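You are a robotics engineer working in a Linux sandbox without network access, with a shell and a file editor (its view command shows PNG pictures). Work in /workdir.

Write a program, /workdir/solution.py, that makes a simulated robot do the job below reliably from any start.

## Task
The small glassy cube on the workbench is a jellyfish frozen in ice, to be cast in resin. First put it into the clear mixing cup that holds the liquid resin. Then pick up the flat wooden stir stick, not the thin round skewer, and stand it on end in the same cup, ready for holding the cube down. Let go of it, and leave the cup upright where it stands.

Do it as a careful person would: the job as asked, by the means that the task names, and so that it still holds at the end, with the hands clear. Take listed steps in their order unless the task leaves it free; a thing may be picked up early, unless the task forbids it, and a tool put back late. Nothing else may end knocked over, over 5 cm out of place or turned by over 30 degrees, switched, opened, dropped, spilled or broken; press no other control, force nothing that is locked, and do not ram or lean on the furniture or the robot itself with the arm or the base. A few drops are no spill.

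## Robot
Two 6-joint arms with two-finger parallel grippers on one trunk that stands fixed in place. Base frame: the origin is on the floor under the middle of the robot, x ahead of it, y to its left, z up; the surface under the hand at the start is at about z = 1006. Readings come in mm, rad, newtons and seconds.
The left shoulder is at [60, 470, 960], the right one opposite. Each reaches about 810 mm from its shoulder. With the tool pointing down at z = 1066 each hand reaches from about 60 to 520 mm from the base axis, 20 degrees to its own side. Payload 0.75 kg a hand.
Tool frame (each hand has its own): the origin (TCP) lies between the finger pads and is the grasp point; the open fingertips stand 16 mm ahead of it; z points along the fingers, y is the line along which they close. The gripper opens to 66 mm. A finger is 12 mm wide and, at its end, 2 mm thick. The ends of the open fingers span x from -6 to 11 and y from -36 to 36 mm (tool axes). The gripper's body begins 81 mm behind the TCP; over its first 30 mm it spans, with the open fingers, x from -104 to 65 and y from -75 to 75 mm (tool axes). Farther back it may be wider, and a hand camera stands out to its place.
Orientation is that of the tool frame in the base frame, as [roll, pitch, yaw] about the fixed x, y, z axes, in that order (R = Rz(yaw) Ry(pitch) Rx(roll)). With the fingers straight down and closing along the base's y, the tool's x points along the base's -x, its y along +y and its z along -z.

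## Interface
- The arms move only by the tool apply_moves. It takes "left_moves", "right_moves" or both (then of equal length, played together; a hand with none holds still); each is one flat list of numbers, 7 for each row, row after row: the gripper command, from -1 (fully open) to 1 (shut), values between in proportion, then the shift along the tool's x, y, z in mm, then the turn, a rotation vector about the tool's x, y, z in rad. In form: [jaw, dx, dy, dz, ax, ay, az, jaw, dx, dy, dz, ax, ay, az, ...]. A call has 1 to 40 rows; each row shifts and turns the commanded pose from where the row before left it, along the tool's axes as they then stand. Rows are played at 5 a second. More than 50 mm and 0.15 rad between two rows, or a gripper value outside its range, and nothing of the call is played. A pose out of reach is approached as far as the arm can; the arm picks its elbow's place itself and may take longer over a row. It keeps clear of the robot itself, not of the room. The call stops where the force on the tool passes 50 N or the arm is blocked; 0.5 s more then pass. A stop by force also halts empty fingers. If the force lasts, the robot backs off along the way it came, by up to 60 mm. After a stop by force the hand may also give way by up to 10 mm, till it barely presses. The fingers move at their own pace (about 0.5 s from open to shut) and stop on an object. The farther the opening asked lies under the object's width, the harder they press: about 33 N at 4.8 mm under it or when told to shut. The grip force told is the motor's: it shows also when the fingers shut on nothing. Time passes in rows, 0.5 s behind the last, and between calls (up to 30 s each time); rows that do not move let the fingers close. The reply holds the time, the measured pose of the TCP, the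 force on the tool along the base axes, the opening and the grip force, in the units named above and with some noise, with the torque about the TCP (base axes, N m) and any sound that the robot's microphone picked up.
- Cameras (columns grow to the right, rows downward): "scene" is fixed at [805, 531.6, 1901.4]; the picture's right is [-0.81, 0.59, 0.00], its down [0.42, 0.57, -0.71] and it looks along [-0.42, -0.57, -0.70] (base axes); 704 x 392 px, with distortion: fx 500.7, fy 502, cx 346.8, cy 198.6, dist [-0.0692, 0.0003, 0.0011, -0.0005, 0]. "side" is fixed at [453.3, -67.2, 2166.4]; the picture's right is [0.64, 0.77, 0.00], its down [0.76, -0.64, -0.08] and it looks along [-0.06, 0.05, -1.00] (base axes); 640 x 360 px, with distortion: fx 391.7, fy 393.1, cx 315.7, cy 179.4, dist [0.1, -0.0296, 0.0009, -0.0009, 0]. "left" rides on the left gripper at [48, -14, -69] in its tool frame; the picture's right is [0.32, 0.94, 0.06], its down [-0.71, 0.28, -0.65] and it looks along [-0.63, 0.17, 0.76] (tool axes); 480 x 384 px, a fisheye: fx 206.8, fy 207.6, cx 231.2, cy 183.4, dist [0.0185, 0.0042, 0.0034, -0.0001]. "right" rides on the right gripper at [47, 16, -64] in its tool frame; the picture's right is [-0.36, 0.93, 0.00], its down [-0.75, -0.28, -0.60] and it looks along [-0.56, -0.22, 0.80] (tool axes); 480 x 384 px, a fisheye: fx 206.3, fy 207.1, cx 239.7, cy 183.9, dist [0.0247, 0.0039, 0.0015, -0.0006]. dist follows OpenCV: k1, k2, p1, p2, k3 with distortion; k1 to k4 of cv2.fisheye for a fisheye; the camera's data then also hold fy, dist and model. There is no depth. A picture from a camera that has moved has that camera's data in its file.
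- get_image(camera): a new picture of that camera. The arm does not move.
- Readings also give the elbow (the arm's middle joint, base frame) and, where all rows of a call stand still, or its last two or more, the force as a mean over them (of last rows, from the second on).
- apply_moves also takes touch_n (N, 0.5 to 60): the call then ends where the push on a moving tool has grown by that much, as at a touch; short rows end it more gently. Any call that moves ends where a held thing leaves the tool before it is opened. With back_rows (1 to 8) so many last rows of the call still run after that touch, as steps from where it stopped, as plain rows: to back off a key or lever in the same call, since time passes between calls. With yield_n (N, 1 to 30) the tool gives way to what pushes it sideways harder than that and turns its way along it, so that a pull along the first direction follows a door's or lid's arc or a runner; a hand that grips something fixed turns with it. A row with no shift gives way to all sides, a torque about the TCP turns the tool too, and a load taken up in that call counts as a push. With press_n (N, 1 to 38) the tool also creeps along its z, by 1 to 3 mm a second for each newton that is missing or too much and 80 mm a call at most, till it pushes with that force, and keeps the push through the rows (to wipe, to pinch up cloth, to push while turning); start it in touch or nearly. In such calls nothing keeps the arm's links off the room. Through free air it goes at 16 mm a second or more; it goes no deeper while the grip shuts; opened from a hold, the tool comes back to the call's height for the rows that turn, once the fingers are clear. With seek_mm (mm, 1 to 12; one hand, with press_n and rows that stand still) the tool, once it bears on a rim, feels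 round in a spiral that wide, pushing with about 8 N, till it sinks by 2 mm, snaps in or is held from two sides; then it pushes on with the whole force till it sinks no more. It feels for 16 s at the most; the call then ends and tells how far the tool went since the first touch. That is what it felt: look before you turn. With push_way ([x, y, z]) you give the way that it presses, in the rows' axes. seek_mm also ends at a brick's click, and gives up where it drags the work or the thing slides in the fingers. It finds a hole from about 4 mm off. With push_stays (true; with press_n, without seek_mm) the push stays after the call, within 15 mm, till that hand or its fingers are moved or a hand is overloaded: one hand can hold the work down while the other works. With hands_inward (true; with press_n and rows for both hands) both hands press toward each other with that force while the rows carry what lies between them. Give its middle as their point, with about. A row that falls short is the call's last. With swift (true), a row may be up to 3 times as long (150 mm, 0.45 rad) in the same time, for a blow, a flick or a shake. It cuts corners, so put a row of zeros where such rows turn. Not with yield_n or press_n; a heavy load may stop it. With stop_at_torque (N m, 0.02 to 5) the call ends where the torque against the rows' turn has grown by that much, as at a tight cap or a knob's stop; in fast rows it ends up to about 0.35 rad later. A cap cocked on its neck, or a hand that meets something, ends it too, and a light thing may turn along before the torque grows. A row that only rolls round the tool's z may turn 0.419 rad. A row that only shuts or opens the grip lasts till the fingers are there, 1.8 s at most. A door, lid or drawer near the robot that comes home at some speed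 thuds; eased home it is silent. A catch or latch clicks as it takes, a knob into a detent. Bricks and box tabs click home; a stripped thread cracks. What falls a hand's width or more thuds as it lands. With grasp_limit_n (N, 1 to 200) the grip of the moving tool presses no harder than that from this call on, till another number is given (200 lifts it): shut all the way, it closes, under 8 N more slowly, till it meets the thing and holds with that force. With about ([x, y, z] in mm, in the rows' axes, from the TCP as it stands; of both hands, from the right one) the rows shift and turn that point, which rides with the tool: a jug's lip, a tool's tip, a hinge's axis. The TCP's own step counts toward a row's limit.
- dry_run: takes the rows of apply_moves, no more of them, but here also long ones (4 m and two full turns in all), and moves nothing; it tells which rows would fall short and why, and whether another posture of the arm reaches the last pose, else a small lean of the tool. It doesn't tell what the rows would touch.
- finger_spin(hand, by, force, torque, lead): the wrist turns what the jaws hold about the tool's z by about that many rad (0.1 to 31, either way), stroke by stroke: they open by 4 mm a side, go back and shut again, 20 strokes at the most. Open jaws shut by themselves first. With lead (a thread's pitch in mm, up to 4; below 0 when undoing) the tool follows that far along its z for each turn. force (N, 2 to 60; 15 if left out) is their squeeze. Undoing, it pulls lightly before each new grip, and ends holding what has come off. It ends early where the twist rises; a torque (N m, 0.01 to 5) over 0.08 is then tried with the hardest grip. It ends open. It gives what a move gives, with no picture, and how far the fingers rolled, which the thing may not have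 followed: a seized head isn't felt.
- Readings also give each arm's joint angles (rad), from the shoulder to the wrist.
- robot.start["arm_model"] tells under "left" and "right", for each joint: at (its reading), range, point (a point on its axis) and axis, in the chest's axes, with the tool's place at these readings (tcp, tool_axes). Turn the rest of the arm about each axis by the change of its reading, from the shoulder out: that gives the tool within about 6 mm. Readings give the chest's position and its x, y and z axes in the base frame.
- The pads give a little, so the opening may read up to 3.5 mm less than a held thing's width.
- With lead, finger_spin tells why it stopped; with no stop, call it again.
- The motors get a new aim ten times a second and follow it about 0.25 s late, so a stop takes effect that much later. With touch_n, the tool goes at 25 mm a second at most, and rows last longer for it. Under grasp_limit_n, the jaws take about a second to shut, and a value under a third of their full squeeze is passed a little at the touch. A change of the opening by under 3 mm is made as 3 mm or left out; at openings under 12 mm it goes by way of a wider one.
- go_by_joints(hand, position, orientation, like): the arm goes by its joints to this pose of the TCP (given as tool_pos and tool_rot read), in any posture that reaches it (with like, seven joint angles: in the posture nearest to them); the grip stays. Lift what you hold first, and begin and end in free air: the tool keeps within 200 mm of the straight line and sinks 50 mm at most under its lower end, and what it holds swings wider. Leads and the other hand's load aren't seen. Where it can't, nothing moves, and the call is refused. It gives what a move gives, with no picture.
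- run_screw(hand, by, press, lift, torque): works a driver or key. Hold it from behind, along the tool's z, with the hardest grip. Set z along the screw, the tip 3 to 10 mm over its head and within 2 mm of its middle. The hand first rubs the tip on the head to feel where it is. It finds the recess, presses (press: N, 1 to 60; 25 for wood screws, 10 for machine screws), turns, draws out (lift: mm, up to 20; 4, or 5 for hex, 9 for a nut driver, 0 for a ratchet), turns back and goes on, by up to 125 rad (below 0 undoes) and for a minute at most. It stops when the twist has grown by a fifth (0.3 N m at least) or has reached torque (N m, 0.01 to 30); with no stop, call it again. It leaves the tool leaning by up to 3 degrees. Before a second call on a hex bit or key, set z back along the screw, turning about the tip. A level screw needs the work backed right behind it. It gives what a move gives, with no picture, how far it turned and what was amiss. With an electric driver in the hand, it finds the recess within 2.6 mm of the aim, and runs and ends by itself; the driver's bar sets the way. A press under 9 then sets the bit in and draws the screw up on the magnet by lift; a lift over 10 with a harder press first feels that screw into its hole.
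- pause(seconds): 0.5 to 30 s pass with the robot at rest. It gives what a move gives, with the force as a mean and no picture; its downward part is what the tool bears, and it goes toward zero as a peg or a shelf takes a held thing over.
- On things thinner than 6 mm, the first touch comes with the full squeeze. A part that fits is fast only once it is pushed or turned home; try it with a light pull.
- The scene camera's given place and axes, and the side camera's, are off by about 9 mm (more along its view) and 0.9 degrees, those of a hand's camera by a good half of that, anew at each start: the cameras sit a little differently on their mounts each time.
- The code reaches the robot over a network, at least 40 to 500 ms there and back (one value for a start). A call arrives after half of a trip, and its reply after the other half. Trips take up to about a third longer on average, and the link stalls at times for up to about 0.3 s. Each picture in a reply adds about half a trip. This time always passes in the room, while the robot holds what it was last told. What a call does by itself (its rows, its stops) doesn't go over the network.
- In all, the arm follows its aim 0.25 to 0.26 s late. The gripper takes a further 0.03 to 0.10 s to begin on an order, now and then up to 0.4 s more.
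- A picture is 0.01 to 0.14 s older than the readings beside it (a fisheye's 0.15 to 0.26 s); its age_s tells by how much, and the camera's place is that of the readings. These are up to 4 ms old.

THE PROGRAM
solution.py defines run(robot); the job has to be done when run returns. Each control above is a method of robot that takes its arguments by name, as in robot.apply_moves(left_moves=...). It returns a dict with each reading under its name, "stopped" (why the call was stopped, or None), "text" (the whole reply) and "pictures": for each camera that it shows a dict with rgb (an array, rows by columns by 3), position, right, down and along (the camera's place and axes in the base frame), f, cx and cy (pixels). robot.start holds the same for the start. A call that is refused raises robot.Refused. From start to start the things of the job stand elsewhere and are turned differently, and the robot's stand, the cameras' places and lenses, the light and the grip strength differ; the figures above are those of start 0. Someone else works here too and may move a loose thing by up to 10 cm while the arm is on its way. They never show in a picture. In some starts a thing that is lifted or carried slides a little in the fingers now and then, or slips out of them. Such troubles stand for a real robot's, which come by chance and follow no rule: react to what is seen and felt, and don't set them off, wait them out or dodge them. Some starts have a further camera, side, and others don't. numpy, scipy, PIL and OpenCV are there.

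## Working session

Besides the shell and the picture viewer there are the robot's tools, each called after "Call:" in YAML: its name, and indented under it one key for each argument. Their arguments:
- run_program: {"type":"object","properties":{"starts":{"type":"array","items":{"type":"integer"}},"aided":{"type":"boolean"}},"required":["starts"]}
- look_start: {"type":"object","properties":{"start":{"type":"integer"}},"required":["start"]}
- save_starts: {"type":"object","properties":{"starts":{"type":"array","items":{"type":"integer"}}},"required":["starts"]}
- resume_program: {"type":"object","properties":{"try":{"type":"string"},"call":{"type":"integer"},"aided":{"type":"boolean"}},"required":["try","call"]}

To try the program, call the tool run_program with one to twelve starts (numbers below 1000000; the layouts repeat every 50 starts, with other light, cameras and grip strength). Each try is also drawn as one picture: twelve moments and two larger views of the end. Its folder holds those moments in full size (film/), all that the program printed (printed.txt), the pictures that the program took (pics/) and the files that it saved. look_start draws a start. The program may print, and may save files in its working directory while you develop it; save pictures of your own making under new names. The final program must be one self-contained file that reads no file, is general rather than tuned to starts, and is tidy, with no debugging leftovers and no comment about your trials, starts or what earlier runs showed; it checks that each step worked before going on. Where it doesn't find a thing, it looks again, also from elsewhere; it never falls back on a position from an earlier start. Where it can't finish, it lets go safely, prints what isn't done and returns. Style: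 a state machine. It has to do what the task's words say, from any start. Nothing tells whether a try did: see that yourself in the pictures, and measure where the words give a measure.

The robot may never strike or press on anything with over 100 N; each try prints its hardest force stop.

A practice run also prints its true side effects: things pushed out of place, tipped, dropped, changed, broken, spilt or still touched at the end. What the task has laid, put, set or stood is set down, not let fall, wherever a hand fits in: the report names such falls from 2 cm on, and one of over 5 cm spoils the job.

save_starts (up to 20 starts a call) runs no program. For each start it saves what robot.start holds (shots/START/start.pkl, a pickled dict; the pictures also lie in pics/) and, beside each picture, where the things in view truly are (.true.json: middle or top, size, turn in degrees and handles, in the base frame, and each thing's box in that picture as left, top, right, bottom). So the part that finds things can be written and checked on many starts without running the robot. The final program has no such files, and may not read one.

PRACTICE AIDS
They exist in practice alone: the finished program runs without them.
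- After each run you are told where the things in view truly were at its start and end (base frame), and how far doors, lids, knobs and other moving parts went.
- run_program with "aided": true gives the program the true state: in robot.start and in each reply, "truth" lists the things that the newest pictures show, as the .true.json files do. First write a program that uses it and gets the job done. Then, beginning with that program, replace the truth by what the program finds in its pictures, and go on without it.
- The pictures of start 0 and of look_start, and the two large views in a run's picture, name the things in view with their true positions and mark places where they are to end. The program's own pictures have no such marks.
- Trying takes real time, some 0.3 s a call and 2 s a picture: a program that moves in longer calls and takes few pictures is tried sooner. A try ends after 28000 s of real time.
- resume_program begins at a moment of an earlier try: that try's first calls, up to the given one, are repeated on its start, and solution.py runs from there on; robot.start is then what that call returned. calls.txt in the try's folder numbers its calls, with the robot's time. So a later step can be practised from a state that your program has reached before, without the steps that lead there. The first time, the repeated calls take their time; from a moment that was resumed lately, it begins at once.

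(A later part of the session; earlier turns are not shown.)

```bash
cd /workdir && ls && wc -l src/*.py
```

```text
build.py
carve.py
carved.pkl
clut.py
data
ed.py
env.sh
fing.pkl
fing1.py
fing2.py
fing3.py
fits
fitstart.log
fitstart.py
fixedcams.pkl
fixedcams_old.pkl
geo.py
grips.py
gsweep.py
herr.py
herr2.py
herr3.py
label.py
lay.py
layouts.pkl
lib.py
mont.py
mounts.pkl
moved.py
net.py
nets
ortho.py
outs.sh
pack0.py
pics
pl.py
plantest.py
recs.py
relabel.log
relabel.py
relabel2.log
relabel3.log
replay.pkl
replay.py
repsum.py
runs
scenes.pkl
shape0.py
shapes.py
shots
sol_dev.py
solution.py
src
src_bak1
src_bak2
src_bak3
src_bak4
src_bak5
src_bak6
src_bak7
src_drag
src_wipe
start0
still.py
summ.py
tl.py
train.py
train1.log
train2.log
train3.log
v
vcarve.py
vlog.py
vnet.py
vplan.py
vroom.py
vsweep.py
when.py
   129 src/a_base.py
   200 src/b_arm.py
    38 src/c0_shapes.py
   164 src/c1_view.py
   430 src/c2_scene.py
   381 src/d_plan.py
   368 src/e_job.py
    64 src/kin0.py
   132 src/t_collect.py
   104 src/t_log.py
    27 src/t_truth.py
  2037 total
```

```bash
cd /workdir && cat src/a_base.py src/b_arm.py
```

```text
"""Put the ice cube into the cup of resin, then stand the stir stick in the same cup.

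A small segmentation network outlines the things in each picture. A Kalman filter fits
their shapes, the bench's height and the errors of the cameras and hands to these
outlines. A state machine (class Job) plans, moves and checks each step with that estimate.
Lengths are in mm, angles in rad, and poses are 4 x 4 matrices in the base frame.
"""
import base64
import copy
import enum
import io
import itertools
import zlib
from collections import namedtuple

import cv2
import numpy as np
from scipy import linalg, ndimage
from scipy.spatial.transform import Rotation

UP = np.array([0.0, 0.0, 1.0])
FULL_OPENING = 66.0
PAD_GIVE = 1.3                               # by how much less than its width a held thing reads
FRICTION = 11.0                              # N; the joints' friction reads as less than this
FINGERTIP = np.array([4.3, 0.0, 16.0])       # middle of the fingers' ends, tool frame
FINGERTIP_EDGE = np.array([9.2, 0.0, 16.0])  # their edge on the side of the hand camera


class StepFailed(Exception):
    """A step did not work out; the state machine looks again and starts it anew."""


def cheapest(options):
    """Of tuples that begin with a cost, the one with the least; None if there are none."""
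    return min(options, key=lambda option: option[0], default=None)


# ---------------------------------------------------------------- geometry

def unit(v):
    return v / np.maximum(np.linalg.norm(v, axis=-1, keepdims=True), 1e-9)


def heading_of(v):
    return np.arctan2(v[1], v[0])


def level(heading):
    """The horizontal unit vector with this heading."""
    return np.array([np.cos(heading), np.sin(heading), 0.0])


def turn(rotvec):
    return cv2.Rodrigues(np.array(rotvec, float))[0]


def turn_between(a, b):
    """The rotation vector that takes pose a to pose b, in a's axes."""
    return Rotation.from_matrix(a[:3, :3].T @ b[:3, :3]).as_rotvec()


def separation(a, b):
    """How far apart two poses are; a turn counts by the way it moves a point 100 mm off."""
    return np.linalg.norm((a - b)[:3, 3]) + 100 * np.linalg.norm(turn_between(a, b))


def frame(position, axes=np.eye(3)):
    pose = np.eye(4)
    pose[:3, :3], pose[:3, 3] = axes, position
    return pose


def shifted(pose, shift):
    return frame(pose[:3, 3] + shift, pose[:3, :3])


def swung(pose, rotvec, pivot):
    """The pose after a turn about a point."""
    return frame(pivot, turn(rotvec)) @ shifted(pose, -pivot)


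def displaced(pose, motion):
    """The pose after a shift and a turn about its own origin, both given in base axes."""
    return frame(pose[:3, 3] + motion[:3], turn(motion[3:]) @ pose[:3, :3])


def motion_between(a, b):
    """The motion by which pose a is displaced to pose b."""
    return np.r_[(b - a)[:3, 3], a[:3, :3] @ turn_between(a, b)]


def transform(pose, points):
    return points @ pose[:3, :3].T + pose[:3, 3]


def camera_pose(picture):
    axes = np.transpose([picture["right"], picture["down"], picture["along"]])
    return frame(picture["position"], Rotation.from_matrix(axes).as_matrix())


def tool_axes(heading, tilt):
    """Fingers down, then swung out by tilt toward the heading; the camera is underneath."""
    return turn(heading * UP) @ turn([0, np.pi - tilt, 0])


def eased(count):
    """Fractions of a move: about count even steps, with a gentle start and end."""
    steps = np.r_[0.3, 0.65, np.ones(max(count - 2, 0)), 0.7, 0.35] if count > 1 else np.ones(1)
    return np.cumsum(steps) / steps.sum()


def box_points(low, high, spacing):
    """Points on the surface of a box."""
    axes = [np.linspace(a, b, int(np.ceil((b - a) / spacing)) + 1) for a, b in zip(low, high)]
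    grid = np.stack(np.meshgrid(*axes), -1).reshape(-1, 3)
    return grid[((grid == low) | (grid == high)).any(1)]


def level_grid(low, high, spacing):
    """The points of a grid at z = 0, indexed by x and then by y."""
    x, y = np.mgrid[low[0]:high[0]:spacing, low[1]:high[1]:spacing]
    return np.dstack([x, y, np.zeros(x.shape)])


def distance_to_segment(points, a, b):
    along = np.clip((points - a) @ (b - a) / ((b - a) @ (b - a)), 0, 1)
    return np.linalg.norm(points - a - along[:, None] * (b - a), axis=1)


# ---------------------------------------------------------------- arms

class Arm:
    """One arm: its kinematics, its shape and its moves.

    Poses given to it are true poses. They differ from what the motors read by the
    `offsets` of the joints and by a remaining `error`, a shift and a rotation vector.
    """

    # Points on the hand behind its fingers: the rail, the wrist, a slanting box, and that box's bracket.
    HOUSING = np.vstack([box_points((-27, -77, -101), (30, 77, -73), 10),
                         box_points((-35, -35, -230), (35, 35, -110), 24),
                         box_points((-24, -25, -13), (24, 25, 13), 10) @ turn([0, -0.4, 0]) - [90, 0, 116],
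                         box_points((-62, -15, -135), (-45, 15, -112), 15),
                         box_points((-45, -17, -112), (-30, 17, -78), 17)])
    LEAD_DOWN, LEAD_UP = -0.003, -0.022   # the shoulder sticks while its command leads it by less

    def __init__(self, robot, name):
        self.robot, self.name = robot, name
        start = robot.start
        model = start["arm_model"][name]
        shoulder, elbow, wrist = (np.array(model["point"][i]) for i in (1, 3, 5))
        upper = elbow - shoulder
        self.shoulder = shoulder + start["chest position"]
        self.side = np.sign(self.shoulder[1])
        self.links = np.linalg.norm([upper, wrist - elbow, model["tcp"] - wrist], axis=1)
        outward = np.cross(model["axis"][1], UP)
        self.crank = np.arctan2(upper @ outward, upper[2]) - model["at"][1]
        self.low, self.high = np.array(model["range"])[[0, 1, 3, 4, 5, 6]].T
        self.low[4] = 0.1   # the wrist stays bent one way, clear of its singularity
        self.offsets, self.error = np.zeros(6), np.zeros(6)
        self.jaw = -1.0
        self.take(start)
        self.aim = self.reading
        self.bracket = np.linalg.solve(self.reading, camera_pose(start["pictures"][name]))

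    def take(self, reply):
        """Note the arm's readings."""
        position, angles, self.opening, force, moment = (
            reply[f"{self.name}_{key}"]
            for key in ("tool_pos", "tool_rot", "gripper_width", "wrist_force", "moment"))
        self.reading = frame(position, Rotation.from_euler("xyz", angles).as_matrix())
        self.joints, _ = self.inverse(self.reading)
        self.jacobian = self.slopes(self.joints)
        # The upward push on the hand that would account for the torque at the shoulder.
        torque = np.r_[force, 1e3 * np.array(moment)] @ self.jacobian[:, 1]
        self.support = torque / min(self.jacobian[2, 1], -100.0)

    # ---- kinematics

    def elbow(self, joints):
        pitch = joints[1] + self.crank
        return self.shoulder + self.links[0] * (np.sin(pitch) * level(joints[0]) + np.cos(pitch) * UP)

    def forward(self, joints):
        forearm = turn(joints[0] * UP) @ turn([0, joints[1] + joints[2], 0])
        axes = forearm @ turn(joints[3] * UP) @ turn([0, joints[4], 0]) @ turn(joints[5] * UP)
        return frame(self.elbow(joints) + self.links[1] * forearm[:, 2] + self.links[2] * axes[:, 2], axes)

    def inverse(self, pose):
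        """The joints that give this pose, and how much reach is left there."""
        upper, fore, hand = self.links
        wrist = pose[:3, 3] - hand * pose[:3, 2] - self.shoulder
        spare = upper + fore - np.linalg.norm(wrist)
        span = upper + fore - min(max(spare, 2.0), 500.0)
        pitch = np.arctan2(np.hypot(*wrist[:2]), wrist[2])
        first = pitch - np.arccos((upper ** 2 + span ** 2 - fore ** 2) / (2 * upper * span))
        second = pitch + np.arccos((fore ** 2 + span ** 2 - upper ** 2) / (2 * fore * span))
        rest = (turn(heading_of(wrist) * UP) @ turn([0, second, 0])).T @ pose[:3, :3]
        return np.array([heading_of(wrist), first - self.crank, second - first + self.crank,
                         heading_of(rest[:, 2]), np.arctan2(np.hypot(*rest[:2, 2]), rest[2, 2]),
                         np.arctan2(rest[2, 1], -rest[2, 0])]), spare

    def slopes(self, joints):
        """How the hand shifts and turns with each joint."""
        pose, elbow = self.forward(joints), self.elbow(joints)
        wrist = pose[:3, 3] - self.links[2] * pose[:3, 2]
        hinge = np.cross(UP, level(joints[0]))
        bend = pose[:3, :3] @ level(np.pi / 2 - joints[5])
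        axes = np.array([UP, hinge, hinge, unit(wrist - elbow), bend, pose[:3, 2]])
        levers = pose[:3, 3] - [self.shoulder, self.shoulder, elbow, wrist, wrist, wrist]
        return np.c_[np.cross(axes, levers), axes].T

    def calibrate(self, offsets, pose):
        """Take over the joints' offsets and the true pose that goes with the present reading."""
        self.offsets = offsets
        self.error = motion_between(self.forward(self.joints + offsets), pose)

    def pose_at(self, joints):
        return displaced(self.forward(joints + self.offsets), self.error)

    @property
    def pose(self):
        return self.pose_at(self.joints)

    def joints_for(self, pose, margin=1.0):
        """The joints' readings at a true pose, or None if it is too near the end of the arm's range."""
        joints, spare = self.inverse(displaced(pose, -self.error))
        joints -= self.offsets
        room = np.minimum(joints - self.low, self.high - joints).min()
        return joints if spare > 3 + 9 * margin and room > 0.02 + 0.07 * margin else None

    def hand_points(self, opening=FULL_OPENING):
        """Points on the hand's surface in the tool frame."""
        back = np.r_[0:65:8, 73, 91]
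        edges = np.interp(back, [0, 73], [-0.7, -26.5]), np.interp(back, [0, 73], [9.2, 24.5])
        outside = opening / 2 + np.interp(back, [0, 64, 75], [2, 30, 26.5])
        fingers = [np.c_[x, sign * outside, FINGERTIP[2] - back]
                   for x in (*edges, np.mean(edges, 0)) for sign in (-1, 1)]
        camera = [52, -13.5 * self.side, -81] + 14 * unit(box_points(-np.ones(3), np.ones(3), 0.7))
        return np.vstack([*fingers, self.HOUSING, camera])

    # ---- moves

    def play(self, aims, **options):
        """Send the commanded pose through these poses, a row for each."""
        for first in range(0, len(aims), 40):
            rows, last = [], self.aim
            for aim in aims[first:first + 40]:
                rows += [self.jaw, *last[:3, :3].T @ (aim - last)[:3, 3], *turn_between(last, aim)]
                last = aim
            reply = self.robot.apply_moves(**{self.name + "_moves": [float(v) for v in rows]}, **options)
            self.take(reply)
            self.aim = self.reading if reply["stopped"] else last
            if reply["stopped"]:
                raise StepFailed(reply["stopped"])

    def straight(self, goal, step):
        """Move the commanded pose to goal along a line, as far as the joints allow."""
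        motion = motion_between(self.aim, goal)
        distance, angle = np.linalg.norm(motion.reshape(2, 3), axis=1)
        count = int(max(distance / step, angle / min(step / 120, 0.08))) + 1
        path = [self.inverse(displaced(self.aim, part * motion))[0] for part in eased(count)]
        self.play([self.forward(np.clip(joints, self.low + 0.01, self.high - 0.01)) for joints in path])

    def line(self, pose, step=25.0):
        self.straight(self.forward(self.joints_for(pose, margin=-np.inf)), step)

    def nudge(self, shift, step=8.0):
        self.straight(shifted(self.aim, shift), step)

    def close_in(self, pose, step=10.0):
        """Move by what still separates the hand from pose, whatever the joints' lag."""
        joints = self.joints_for(pose, margin=-np.inf)
        wanted, lead = np.array([joints[1], self.inverse(self.aim)[0][1]]) - self.joints[1]
        if abs(wanted) > 0.002:
            joints[1] += max(self.LEAD_DOWN - lead, 0) if wanted > 0 else min(self.LEAD_UP - lead, 0)
        goal = self.forward(joints)
        lag = (self.aim - self.reading)[:3, 3]
        lag *= min(1.0, 35.0 / max(np.linalg.norm(lag), 1.0))
        twist = np.clip(turn_between(self.reading, self.aim), -0.05, 0.05)
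        self.straight(frame(goal[:3, 3] + lag, goal[:3, :3] @ turn(twist)), step)

    def creep(self, pose):
        """Go to pose along a line in short stages, making up for the joints' lag at each."""
        start = self.pose
        for part in np.linspace(0, 1, int(separation(start, pose) / 18) + 2)[1:]:
            self.close_in(displaced(start, part * motion_between(start, pose)))

    def settle(self, pose, across, height):
        """Correct the hand's place until it is this near to pose."""
        for _ in range(5):
            miss = (pose - self.pose)[:3, 3]
            askew = np.linalg.norm(turn_between(self.pose, pose))
            if np.hypot(*miss[:2]) < across and abs(miss[2]) < height and askew < across / 60:
                break
            self.close_in(pose)

    def touch_down(self, pose):
        """Lower the hand toward pose in small steps until the bench pushes back, then ease the push."""
        for _ in range(20):
            miss = (pose - self.pose)[:3, 3]
            held_up = (self.reading - self.aim)[2, 3] > 22
            if held_up or self.support > FRICTION * (1.0 if miss[2] > -4 else 1.3):
                break
            self.nudge(np.r_[0.6 * miss[:2] * (miss[2] < -5), min(miss[2] + 10, -3)])
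        if abs(self.pose[2, 3] - pose[2, 3]) > 12:
            raise StepFailed(f"the {self.name} hand does not feel the bench where it should be")
        for _ in range(5):
            if self.support > 0.65 * FRICTION:
                self.nudge(2 * UP)

    def lift_off(self):
        """Raise the hand just clear of the bench."""
        start = self.reading[2, 3]
        for _ in range(10):
            if self.reading[2, 3] < start + 1.5:
                self.nudge(3.5 * UP)

    def open_to(self, opening):
        self.jaw = float(np.clip(1 - 2 * opening / FULL_OPENING, -1, 1))
        self.play([self.aim])

    def shut(self):
        """Close with a rising force, so that nothing is flicked away."""
        self.jaw = 1.0
        for force in (4, 7.5, 10, 14, 200):
            self.play([self.aim], grasp_limit_n=force)
```

```bash
cd /workdir && cat src/d_plan.py
```

```text
# ---------------------------------------------------------------- planning

Grasp = namedtuple("Grasp", "cost arm pose opening")
Delivery = namedtuple("Delivery", "cost poses")
Sweep = namedtuple("Sweep", "cost arm pose opening stroke")

CUBE_RELEASE = 7.0     # by how much the fingers open inside the cup
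STICK_RELEASE = 45.0   # how wide they open to let the stick go
EASY_MARGIN = 2.0      # for Arm.joints_for: well short of the arm's full stretch


class Planner:
    """Chooses grasps, ways into the cup and ways between them for the estimated scene."""

    def __init__(self, scene, arms):
        self.scene, self.arms = scene, arms
        self.random = np.random.default_rng(0)

    def ceiling(self):
        """A height above the things in the working area, where the stick may be standing."""
        if self.scene.place["stick"] in ("cup", None):
            return self.scene.bench + self.scene.size("stick")[0]
        return self.scene.bench + 1.08 * self.scene.size("cup")[2]

    def thing_points(self, name, pose):
        half = self.scene.size(name) / 2 - (2.0 if name == "cube" else 0.0)   # its edges are round
        return transform(pose, box_points(-half, half, 22))

    def gap_to_vessel(self, name, points, hollow=False):
        width, _, height = self.scene.size(name)
        offset = points - self.scene.pose(name)[:3, 3]
        radius, z = np.hypot(offset[:, 0], offset[:, 1]), offset[:, 2] + height / 2
        foot, rim = np.array([TAPER[name] * width / 2, 0]), np.array([width / 2, height])
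        wall = distance_to_segment(np.c_[radius, z], foot, rim)
        inside = radius < np.interp(z, [0, height], [foot[0], rim[0]])
        return np.where(inside, wall - CUP_WALL if hollow else np.maximum(z - height, -wall), wall).min()

    def gap(self, points, target=None, into_cup=False):
        """The least distance from the points to anything on the bench but the target."""
        gaps = [self.scene.clutter.distance(points, self.scene.bench).min()]
        for name, place in self.scene.place.items():
            if place != "bench" or name == target:
                continue
            if name in TAPER:
                gaps.append(self.gap_to_vessel(name, points, hollow=into_cup and name == "cup"))
            else:
                local = np.abs(transform(np.linalg.inv(self.scene.pose(name)), points))
                gaps.append(np.linalg.norm(np.maximum(local - self.scene.size(name) / 2, 0), axis=1).min())
        return min(gaps)

    def hand_gap(self, pose, hand, target):
        """The room round a hand that comes down to this pose; only its fingers may near the bench."""
        points = transform(pose, hand)
        return min(self.gap(np.vstack([points, points + 30 * UP]), target),
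                   points[hand[:, 2] < -30, 2].min() - self.scene.bench - 8)

    def within_reach(self, arm, pose, pivot=np.zeros(3), margin=0.7):
        """The pose, swung outward about a point of the tool until the arm reaches it."""
        centre = transform(pose, pivot)
        axis = unit(np.cross(pose[:3, 2], (centre - arm.shoulder) * [1, 1, 0]))
        for angle in np.arange(0, 1.2, 0.05):
            leaning = swung(pose, angle * axis, centre)
            if arm.joints_for(leaning, margin) is not None:
                return leaning
        return None

    def raised(self, arm, pose, points):
        """A reachable pose over the given one, with all these points of the tool above the things."""
        inward = unit((arm.shoulder - pose[:3, 3]) * [1, 1, 0])
        for back in (0, 40, 80, 130, 200):
            goal = shifted(pose, back * inward)
            for _ in range(4):
                missing = self.ceiling() + 25 - transform(goal, points)[:, 2].min()
                goal = self.within_reach(arm, shifted(goal, max(missing, 0) * UP))
                if goal is None or np.linalg.norm(turn_between(pose, goal)) > 0.5 + back / 300:
                    break
                if missing < 1:
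                    return goal
        raise StepFailed(f"the {arm.name} hand cannot get above the things")

    def step_up(self, arm, points):
        """Poses for the next stage of a lift: a sidestep away from what is near, and the rise."""
        pose = arm.pose
        in_cup = self.scene.place["cup"] and np.hypot(*(pose - self.scene.pose("cup"))[:2, 3]) < 45

        def gap_on_way(low, high, parts):
            swept = [transform(low + part * (high - low), points) for part in parts]
            return self.gap(np.vstack(swept), into_cup=in_cup)

        top = self.raised(arm, pose, points)
        if gap_on_way(pose, top, np.linspace(0.05, 1, 10)) > 12:
            return pose, top
        lowest = transform(pose, points)[:, 2].min() - self.scene.bench
        wanted = np.interp(lowest, [0, 40], [6, 16])
        across = unit(pose[:3, 1] * [1, 1, 0])
        steps = sorted((np.linalg.norm([0.4 * ahead, side, 60 * angle]), ahead, side, angle)
                       for ahead in range(-60, 61, 15) for side in range(-15, 16, 5)
                       for angle in np.arange(-3, 4) * 0.04)
        least, best = np.inf, (pose, top)
        for effort, ahead, side, angle in itertools.takewhile(lambda step: step[0] < least, steps):
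            aside = displaced(pose, np.r_[ahead * np.cross(across, UP) + side * across, angle * UP])
            above = self.within_reach(arm, shifted(aside, 45 * UP), margin=0.2)
            if above is not None and arm.joints_for(aside, -0.1) is not None:
                cost = effort + 5 * max(wanted - gap_on_way(aside, above, (0.15, 0.6, 1)), 0)
                if cost < least:
                    least, best = cost, (aside, above)
        return best

    def route(self, arm, goal, points):
        """Commanded poses that take the hand and its load to goal, above everything."""
        first, last = arm.inverse(arm.aim)[0], arm.joints_for(goal, 0)
        if last is None:
            raise StepFailed(f"a pose is out of the {arm.name} arm's reach")
        others = [transform(a.pose, np.array([0, 0, -100.0])) for a in self.arms.values() if a is not arm]

        def room(joints):
            world = transform(arm.pose_at(joints), points)
            return np.array([world[:, 2].min() - self.ceiling(),
                             world[:, 0].min() - arm.shoulder[0],
                             distance_to_segment(world, arm.shoulder, arm.elbow(joints)).min() - 60,
                             *(np.linalg.norm(world - hand, axis=1).min() - 150 for hand in others)])

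        ways = [np.array([first, last])]
        for spread in np.linspace(0.1, 1.0, 200):
            detour = spread * self.random.normal([0, -0.4, 0, 0, 0, 0], [0.2, 0.3, 0.4, 0.8, 0.6, 0.8])
            shares = (0.5,) if len(ways) % 2 else (0.15, 0.85)
            vias = [np.clip(first + share * (last - first) + detour,
                            arm.low + [0, 0, 0.5, 0.15, 0.25, 0.15], arm.high - 0.15) for share in shares]
            ways.append(np.array([first, *vias, last]))
        at_first, at_last = room(first), room(last)
        for way in sorted(ways, key=lambda w: np.linalg.norm(np.diff(w, axis=0), axis=1).sum()):
            marks = np.r_[0, np.cumsum(np.linalg.norm(np.diff(way, axis=0), axis=1))]
            along = np.linspace(0, marks[-1], 41)
            path = np.transpose([np.interp(along, marks, column) for column in way.T])
            if all((room(joints) > np.minimum(np.minimum(at_first + 20 * gone, 40),
                                              at_last + 20 * (marks[-1] - gone)) - 4).all()
                   for joints, gone in zip(path, along)):
                return self.paced(arm, path)
        raise StepFailed(f"no free way for the {arm.name} arm")

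    @staticmethod
    def paced(arm, path):
        """Poses along a path of joints, a row apart."""
        poses = [arm.forward(joints) for joints in path]
        effort = [max(np.linalg.norm((b - a)[:3, 3]) / 34, np.linalg.norm(turn_between(a, b)) / 0.12,
                      np.abs(change).max() / 0.15, 1e-6)
                  for a, b, change in zip(poses, poses[1:], np.diff(path, axis=0))]
        marks = np.r_[0, np.cumsum(effort)]
        along = marks[-1] * eased(int(marks[-1]) + 1)
        return [arm.forward(joints) for joints in np.transpose([np.interp(along, marks, c) for c in path.T])]

    def lookout(self, arm):
        """A pose high on the arm's own side, clear of the work, from which its camera sees the work."""
        target = np.array([arm.shoulder[0] + 450, 0, self.scene.bench])
        if self.scene.place["cup"]:
            target = self.scene.pose("cup")[:3, 3] + [-40, 60 * arm.side, 0]
        for inward in (0, 40, 80):
            height = np.clip(self.scene.bench + 330 - arm.shoulder[2], 180, 340)
            position = arm.shoulder + [220 - inward, -arm.side * (120 - inward), height]
            sight = target - position
            tilt = np.clip(np.arctan2(np.hypot(*sight[:2]), -sight[2]) - 0.1, 0.3, 1.1)
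            axes = tool_axes(np.clip(heading_of(sight), -1.7, 1.7), tilt)
            pose = self.within_reach(arm, frame(position, axes))
            if pose is not None:
                return pose
        raise StepFailed(f"the {arm.name} hand has no place to look from")

    def viewpoint(self, arm, spot):
        """A pose from which the hand's camera looks steeply down on a spot."""
        axes = tool_axes(heading_of(spot - arm.shoulder), 0.25)
        position = spot - axes @ (arm.bracket[:3, 3] + [-50, 0, 260])
        return self.raised(arm, frame(position, axes), arm.hand_points())

    def view_of_cup(self, arm, entry, points):
        """A pose near the entry from which the camera sees the rim past the fingers and their load."""
        rim = self.scene.pose("cup")[:3, 3] + self.scene.size("cup")[2] / 2 * UP
        camera_on_top = entry[2, 0] > 0
        ahead = level(heading_of(np.cross(entry[:3, 1], UP)) + np.pi * camera_on_top)
        clear_sight = -0.05 if camera_on_top else 0.25   # from the tool's z toward the fingers
        options = []
        for back, dip, rise in itertools.product(range(0, 330, 15), np.arange(0, 1.0, 0.12), (25, 55)):
            pose = frame(entry[:3, 3] - back * ahead, turn(dip * np.cross(UP, ahead)) @ entry[:3, :3])
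            pose = shifted(pose, (self.ceiling() + rise - transform(pose, points)[:, 2].min()) * UP)
            sight = transform(np.linalg.inv(pose), rim) - arm.bracket[:3, 3]
            off_axis = abs(np.arctan2(-sight[0], sight[2]) - clear_sight)
            if arm.joints_for(pose) is not None:
                options.append((1500 * max(off_axis - 0.15, 0) + back + 300 * dip + rise, pose))
        return cheapest(options)[1] if options else entry

    def cube_grasps(self, arm, pose):
        """Across two faces, the fingertips a little above the middle."""
        size = self.scene.size("cube")
        for quarter, tilt in itertools.product(range(4), np.arange(-0.2, 1.0, 0.08)):
            heading = heading_of(pose[:, 0]) + quarter * np.pi / 2
            axes = tool_axes(heading, tilt)
            pinch = pose[:3, 3] + 0.1 * size[2] * UP + 4 * level(heading)
            yield Grasp(12 * abs(tilt - 0.4), arm, frame(pinch - axes @ FINGERTIP, axes), FULL_OPENING)

    def stick_grasps(self, arm, pose):
        """Across the edges near an end, the fingertips on the bench, the hand leaning out over that end."""
        length, width, _ = self.scene.size("stick")
        for end, inset, tilt, cant in itertools.product((1, -1), (10, 14, 19, 24, 29, 34),
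                                                        np.arange(0.2, 0.7, 0.08), (0, -0.03, 0.03)):
            heading = heading_of(end * pose[:, 0])
            axes = turn(cant * level(heading)) @ tool_axes(heading, tilt)
            pinch = pose[:3, 3] - (length / 2 - inset) * end * pose[:3, 0]
            height = pinch[2] - self.scene.bench
            cost = 25 * abs(tilt - 0.52) + 0.06 * (inset - 22) ** 2 + 800 * abs(cant) + height
            yield Grasp(cost, arm, frame(pinch - height * UP - axes @ FINGERTIP_EDGE, axes), width + 13)

    def grasps(self, arm, name, pose, margin=1.0, like=None):
        """The arm's grasps of a thing at pose, the best first; one like an earlier choice is favoured."""
        options, headroom = [], min(50 * margin, 30)
        for grasp in (self.cube_grasps if name == "cube" else self.stick_grasps)(arm, pose):
            joints = arm.joints_for(grasp.pose, margin)
            if joints is None or arm.joints_for(shifted(grasp.pose, headroom * UP), 0) is None:
                continue
            gap = self.hand_gap(grasp.pose, arm.hand_points(grasp.opening), name)
            if gap > -4:
                crowding = 2.0 * max(10 - gap, 0) + 6.0 * max(3 - gap, 0)
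                change = min(0.3 * separation(like.pose, grasp.pose), 30) if like else 0
                twist = 3 * abs(joints[5]) + abs(joints[3])
                options.append(grasp._replace(cost=grasp.cost + crowding + change + twist))
        return sorted(options, key=lambda grasp: grasp.cost)

    def cube_delivery(self, arm, held, margin):
        """Entry and release poses that bring the cube as far down to the resin as the hand fits."""
        cup, height = self.scene.pose("cup")[:3, 3], self.scene.size("cup")[2]
        floating = cup + (FLOATING_HEIGHT - 0.5) * height * UP
        points = np.vstack([arm.hand_points(self.scene.size("cube")[0] + CUBE_RELEASE),
                            self.thing_points("cube", held)])
        upright = held[:3, np.argmax(np.abs(held[2, :3]))]
        level_tilt = np.arctan(upright[0] / upright[2])
        options = sorted((above + 9 * abs(tilt - level_tilt) + 5 * abs(swing) + 0.2 * abs(ahead),
                          above, tilt, swing, ahead)
                         for above in range(12, 49, 3) for tilt in np.arange(0.05, 1.25, 0.07)
                         for swing in (0, -0.4, 0.4) for ahead in (-4, 0, 4, 8, 12))
        for cost, above, tilt, swing, ahead in options:
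            heading = heading_of(cup - arm.shoulder) + swing
            axes = tool_axes(heading, tilt)
            release = frame(floating + above * UP + ahead * level(heading) - axes @ held[:3, 3], axes)
            if arm.joints_for(release, margin) is None:
                continue
            world = transform(release, points)
            if self.gap(world, "cube", into_cup=True) < 3 + margin:
                continue
            rise = self.scene.bench + height + 16 - world[:, 2].min()
            entry = self.within_reach(arm, shifted(release, rise * UP), held[:3, 3], margin)
            if entry is not None and np.linalg.norm(turn_between(entry, release)) < 0.45:
                return Delivery(cost, [entry, release])
        return None

    def stick_delivery(self, arm, held, margin):
        """Poses that take the stick's free end down the cup's near wall, as upright as the reach allows."""
        cup = self.scene.pose("cup")[:3, 3]
        width, _, height = self.scene.size("cup")
        down = held[:3, 0] * np.sign(held[:3, 0] @ (held[:3, 3] - FINGERTIP))
        foot = held[:3, 3] + self.scene.size("stick")[0] / 2 * down
        across = unit(np.cross(down, np.cross([0, 1, 0], down)))
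        in_tool = np.transpose([np.cross(across, down), across, down])
        rim = width / 2 - CUP_WALL - self.scene.size("stick")[2] / 2
        # The foot's depth under the rim, and how far inside the rim the stick passes.
        stations = [(-24, rim - 9), (13, rim - 13), (17, 5), (45, 5), (85, 5), (height - CUP_FLOOR, 5)]
        options = []
        for swing in np.arange(-1.2, 1.21, 0.1):
            heading = heading_of(cup - arm.shoulder) + swing
            poses, leans, postures = [], [], []
            for depth, inset in stations:
                for lean in np.arange(0.1, 0.62, 0.03):
                    axes = tool_axes(heading, lean) @ turn(np.pi * UP) @ in_tool.T
                    ahead = inset - rim + max(depth, 0) * np.tan(lean)
                    pose = frame(cup + ahead * level(heading) + (height / 2 - depth) * UP - axes @ foot, axes)
                    joints = arm.joints_for(pose, margin)
                    if joints is not None and ahead < TAPER["cup"] * rim - 12.5:
                        poses.append(pose), leans.append(lean), postures.append(joints)
                        break
            if len(poses) < len(stations) or np.abs(np.diff(postures, axis=0)).max() > 0.6:
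                continue
            gap = self.gap(transform(poses[-1], arm.hand_points(STICK_RELEASE)), "stick")
            bend = min(joints[4] for joints in postures)
            if gap > 4:
                travel = np.abs(postures[0] - arm.inverse(arm.aim)[0]).sum()
                options.append(Delivery(60 * np.mean(leans[1:]) + 3 * abs(swing) + 40 * max(0.5 - bend, 0)
                                        + 1.5 * max(18 - gap, 0) + 1.5 * travel, poses))
        return cheapest(options)

    def delivery(self, arm, name, held, margin=1.0):
        """How this arm gets a thing into the cup; held is the thing's pose in the tool frame."""
        return (self.cube_delivery if name == "cube" else self.stick_delivery)(arm, held, margin)

    def direct_grasp(self, name, pose, margin=1.0, like=None):
        """The best grasp from which the same arm also gets the thing into the cup, or None."""
        options = []
        for arm in self.arms.values():
            for grasp in self.grasps(arm, name, pose, margin, like)[:3]:
                delivery = self.delivery(arm, name, np.linalg.solve(grasp.pose, pose), margin)
                if delivery:
                    options.append(grasp._replace(cost=grasp.cost + delivery.cost))
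        return cheapest(options)

    def choose_grasp(self, name, like=None):
        """A direct grasp of a thing; failing that, any that lets it be passed on; or None."""
        pose = self.scene.pose(name)
        margins = (0.6, 0.0) if like else (1.0, 0.3)
        for margin in margins:
            if grasp := self.direct_grasp(name, pose, margin, like):
                return grasp
        for margin in margins:
            options = (self.grasps(arm, name, pose, margin, like) for arm in self.arms.values())
            if grasp := cheapest(itertools.chain(*options)):
                return grasp
        return None

    def sweeps(self, arm, end, angle):
        """Strokes along the bench that would pull one end of the stick round toward the arm.

        Astride the stick, the open fingers pull it with an upright face. A rolled hand needs less
        room, but it pushes with a finger's sloping back, which may catch the stick and drag it whole.
        """
        pose, (length, width, _) = self.scene.pose("stick"), self.scene.size("stick")
        middle, along = pose[:3, 3], end * level(heading_of(pose[:, 0]))
        sense = np.sign(np.cross(UP, along) @ (arm.shoulder - middle))
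        pull = sense * np.cross(UP, along)
        after = self.grasps(arm, "stick", swung(pose, 0.8 * sense * angle * UP, middle), EASY_MARGIN)
        for inset, skew, tilt in itertools.product((16, 26), np.arange(1, 13) / 13, np.arange(3, 15) / 13):
            cost = (after[0].cost if after else 100) + 30 * (angle + skew) + 20 * tilt - 0.2 * inset
            axes, lever = tool_axes(heading_of(-along) + sense * skew, tilt), length / 2 - inset
            opening, stroke = (width + 16) / np.cos(skew), (10 + lever * np.tan(angle)) * pull
            astride = middle + (lever - opening / 2 * np.sin(skew)) * along
            yield Sweep(cost, arm, frame(astride - axes @ FINGERTIP_EDGE, axes), opening, stroke)
            for slant, flip in itertools.product((0.2, 0.3, 0.5, 0.8), (0, np.pi)):
                rolled = axes @ turn(sense * (skew + slant - flip) * UP)
                behind = frame(middle + lever * along - (width / 2 + 12) * pull - rolled @ FINGERTIP, rolled)
                yield Sweep(cost + 35 + 20 * abs(slant - 0.5), arm, behind, 7.0, stroke)

    def choose_sweep(self, most):
        """The best sweep that the arm reaches and has room for, if it costs less than this; or None."""
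        choices, best = itertools.product(self.arms.values(), (-1, 1), (0.3, 0.45)), None
        options = sorted(itertools.chain(*itertools.starmap(self.sweeps, choices)), key=lambda s: s.cost)
        for cost, arm, pose, opening, stroke in itertools.takewhile(lambda s: s.cost < most, options):
            if arm.joints_for(pose, 1.3) is None:
                continue
            hand = arm.hand_points(opening)
            pose = shifted(pose, (self.scene.bench - transform(pose, hand)[:, 2].min()) * UP)
            gap = min(self.hand_gap(shifted(pose, part * stroke), hand, "stick") for part in (0, 0.5, 1))
            cost += 2.0 * max(14 - gap, 0) + 6.0 * max(7 - gap, 0)
            if gap > 0 and cost < most:
                most, best = cost, Sweep(cost, arm, pose, opening, stroke)
        return best

    def choose_plan(self, name):
        """A grasp of the thing, a sweep if that is better for a stick far out, or None."""
        grasp, pose = self.choose_grasp(name), self.scene.pose(name)
        if name == "cube" or any(self.grasps(arm, name, pose, EASY_MARGIN) for arm in self.arms.values()):
            return grasp
        return self.choose_sweep(grasp.cost + 15 if grasp else np.inf) or grasp

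    def resting_pose(self, arm, name, held):
        """A hand pose that lays the thing on a bare spot, if possible one from which it can be delivered."""
        middle = np.mean([a.shoulder for a in self.arms.values()], axis=0)
        facing = heading_of(np.cross(np.linalg.inv(held)[:3, 1], UP))   # of the hand, in the thing's frame
        size = self.scene.size(name)
        half = size * [0.5, 0.5, 0] + [15, 15, 0]
        options = []
        for x, y, swing in itertools.product(range(200, 560, 25), range(-350, 351, 25), (0, 0.35, 0.7)):
            spot = np.array([middle[0] + x, middle[1] + y, self.scene.bench + size[2] / 2])
            pose = frame(spot, turn((heading_of(spot - arm.shoulder) - arm.side * swing - facing) * UP))
            hand, footprint = pose @ np.linalg.inv(held), transform(pose, box_points(-half, half, 20))
            if arm.joints_for(hand) is None or not self.scene.on_bench(footprint):
                continue
            gap = self.gap(np.vstack([transform(hand, arm.hand_points()), footprint]), name)
            if gap > 8:
                farthest = max(np.linalg.norm(spot - a.shoulder) for a in self.arms.values())
                options.append((farthest + 3 * max(40 - gap, 0), pose, hand))
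        options.sort(key=lambda option: option[0])
        for _, pose, hand in options[:15]:
            if self.direct_grasp(name, pose):
                return hand
        return options[0][2] if options else None
```

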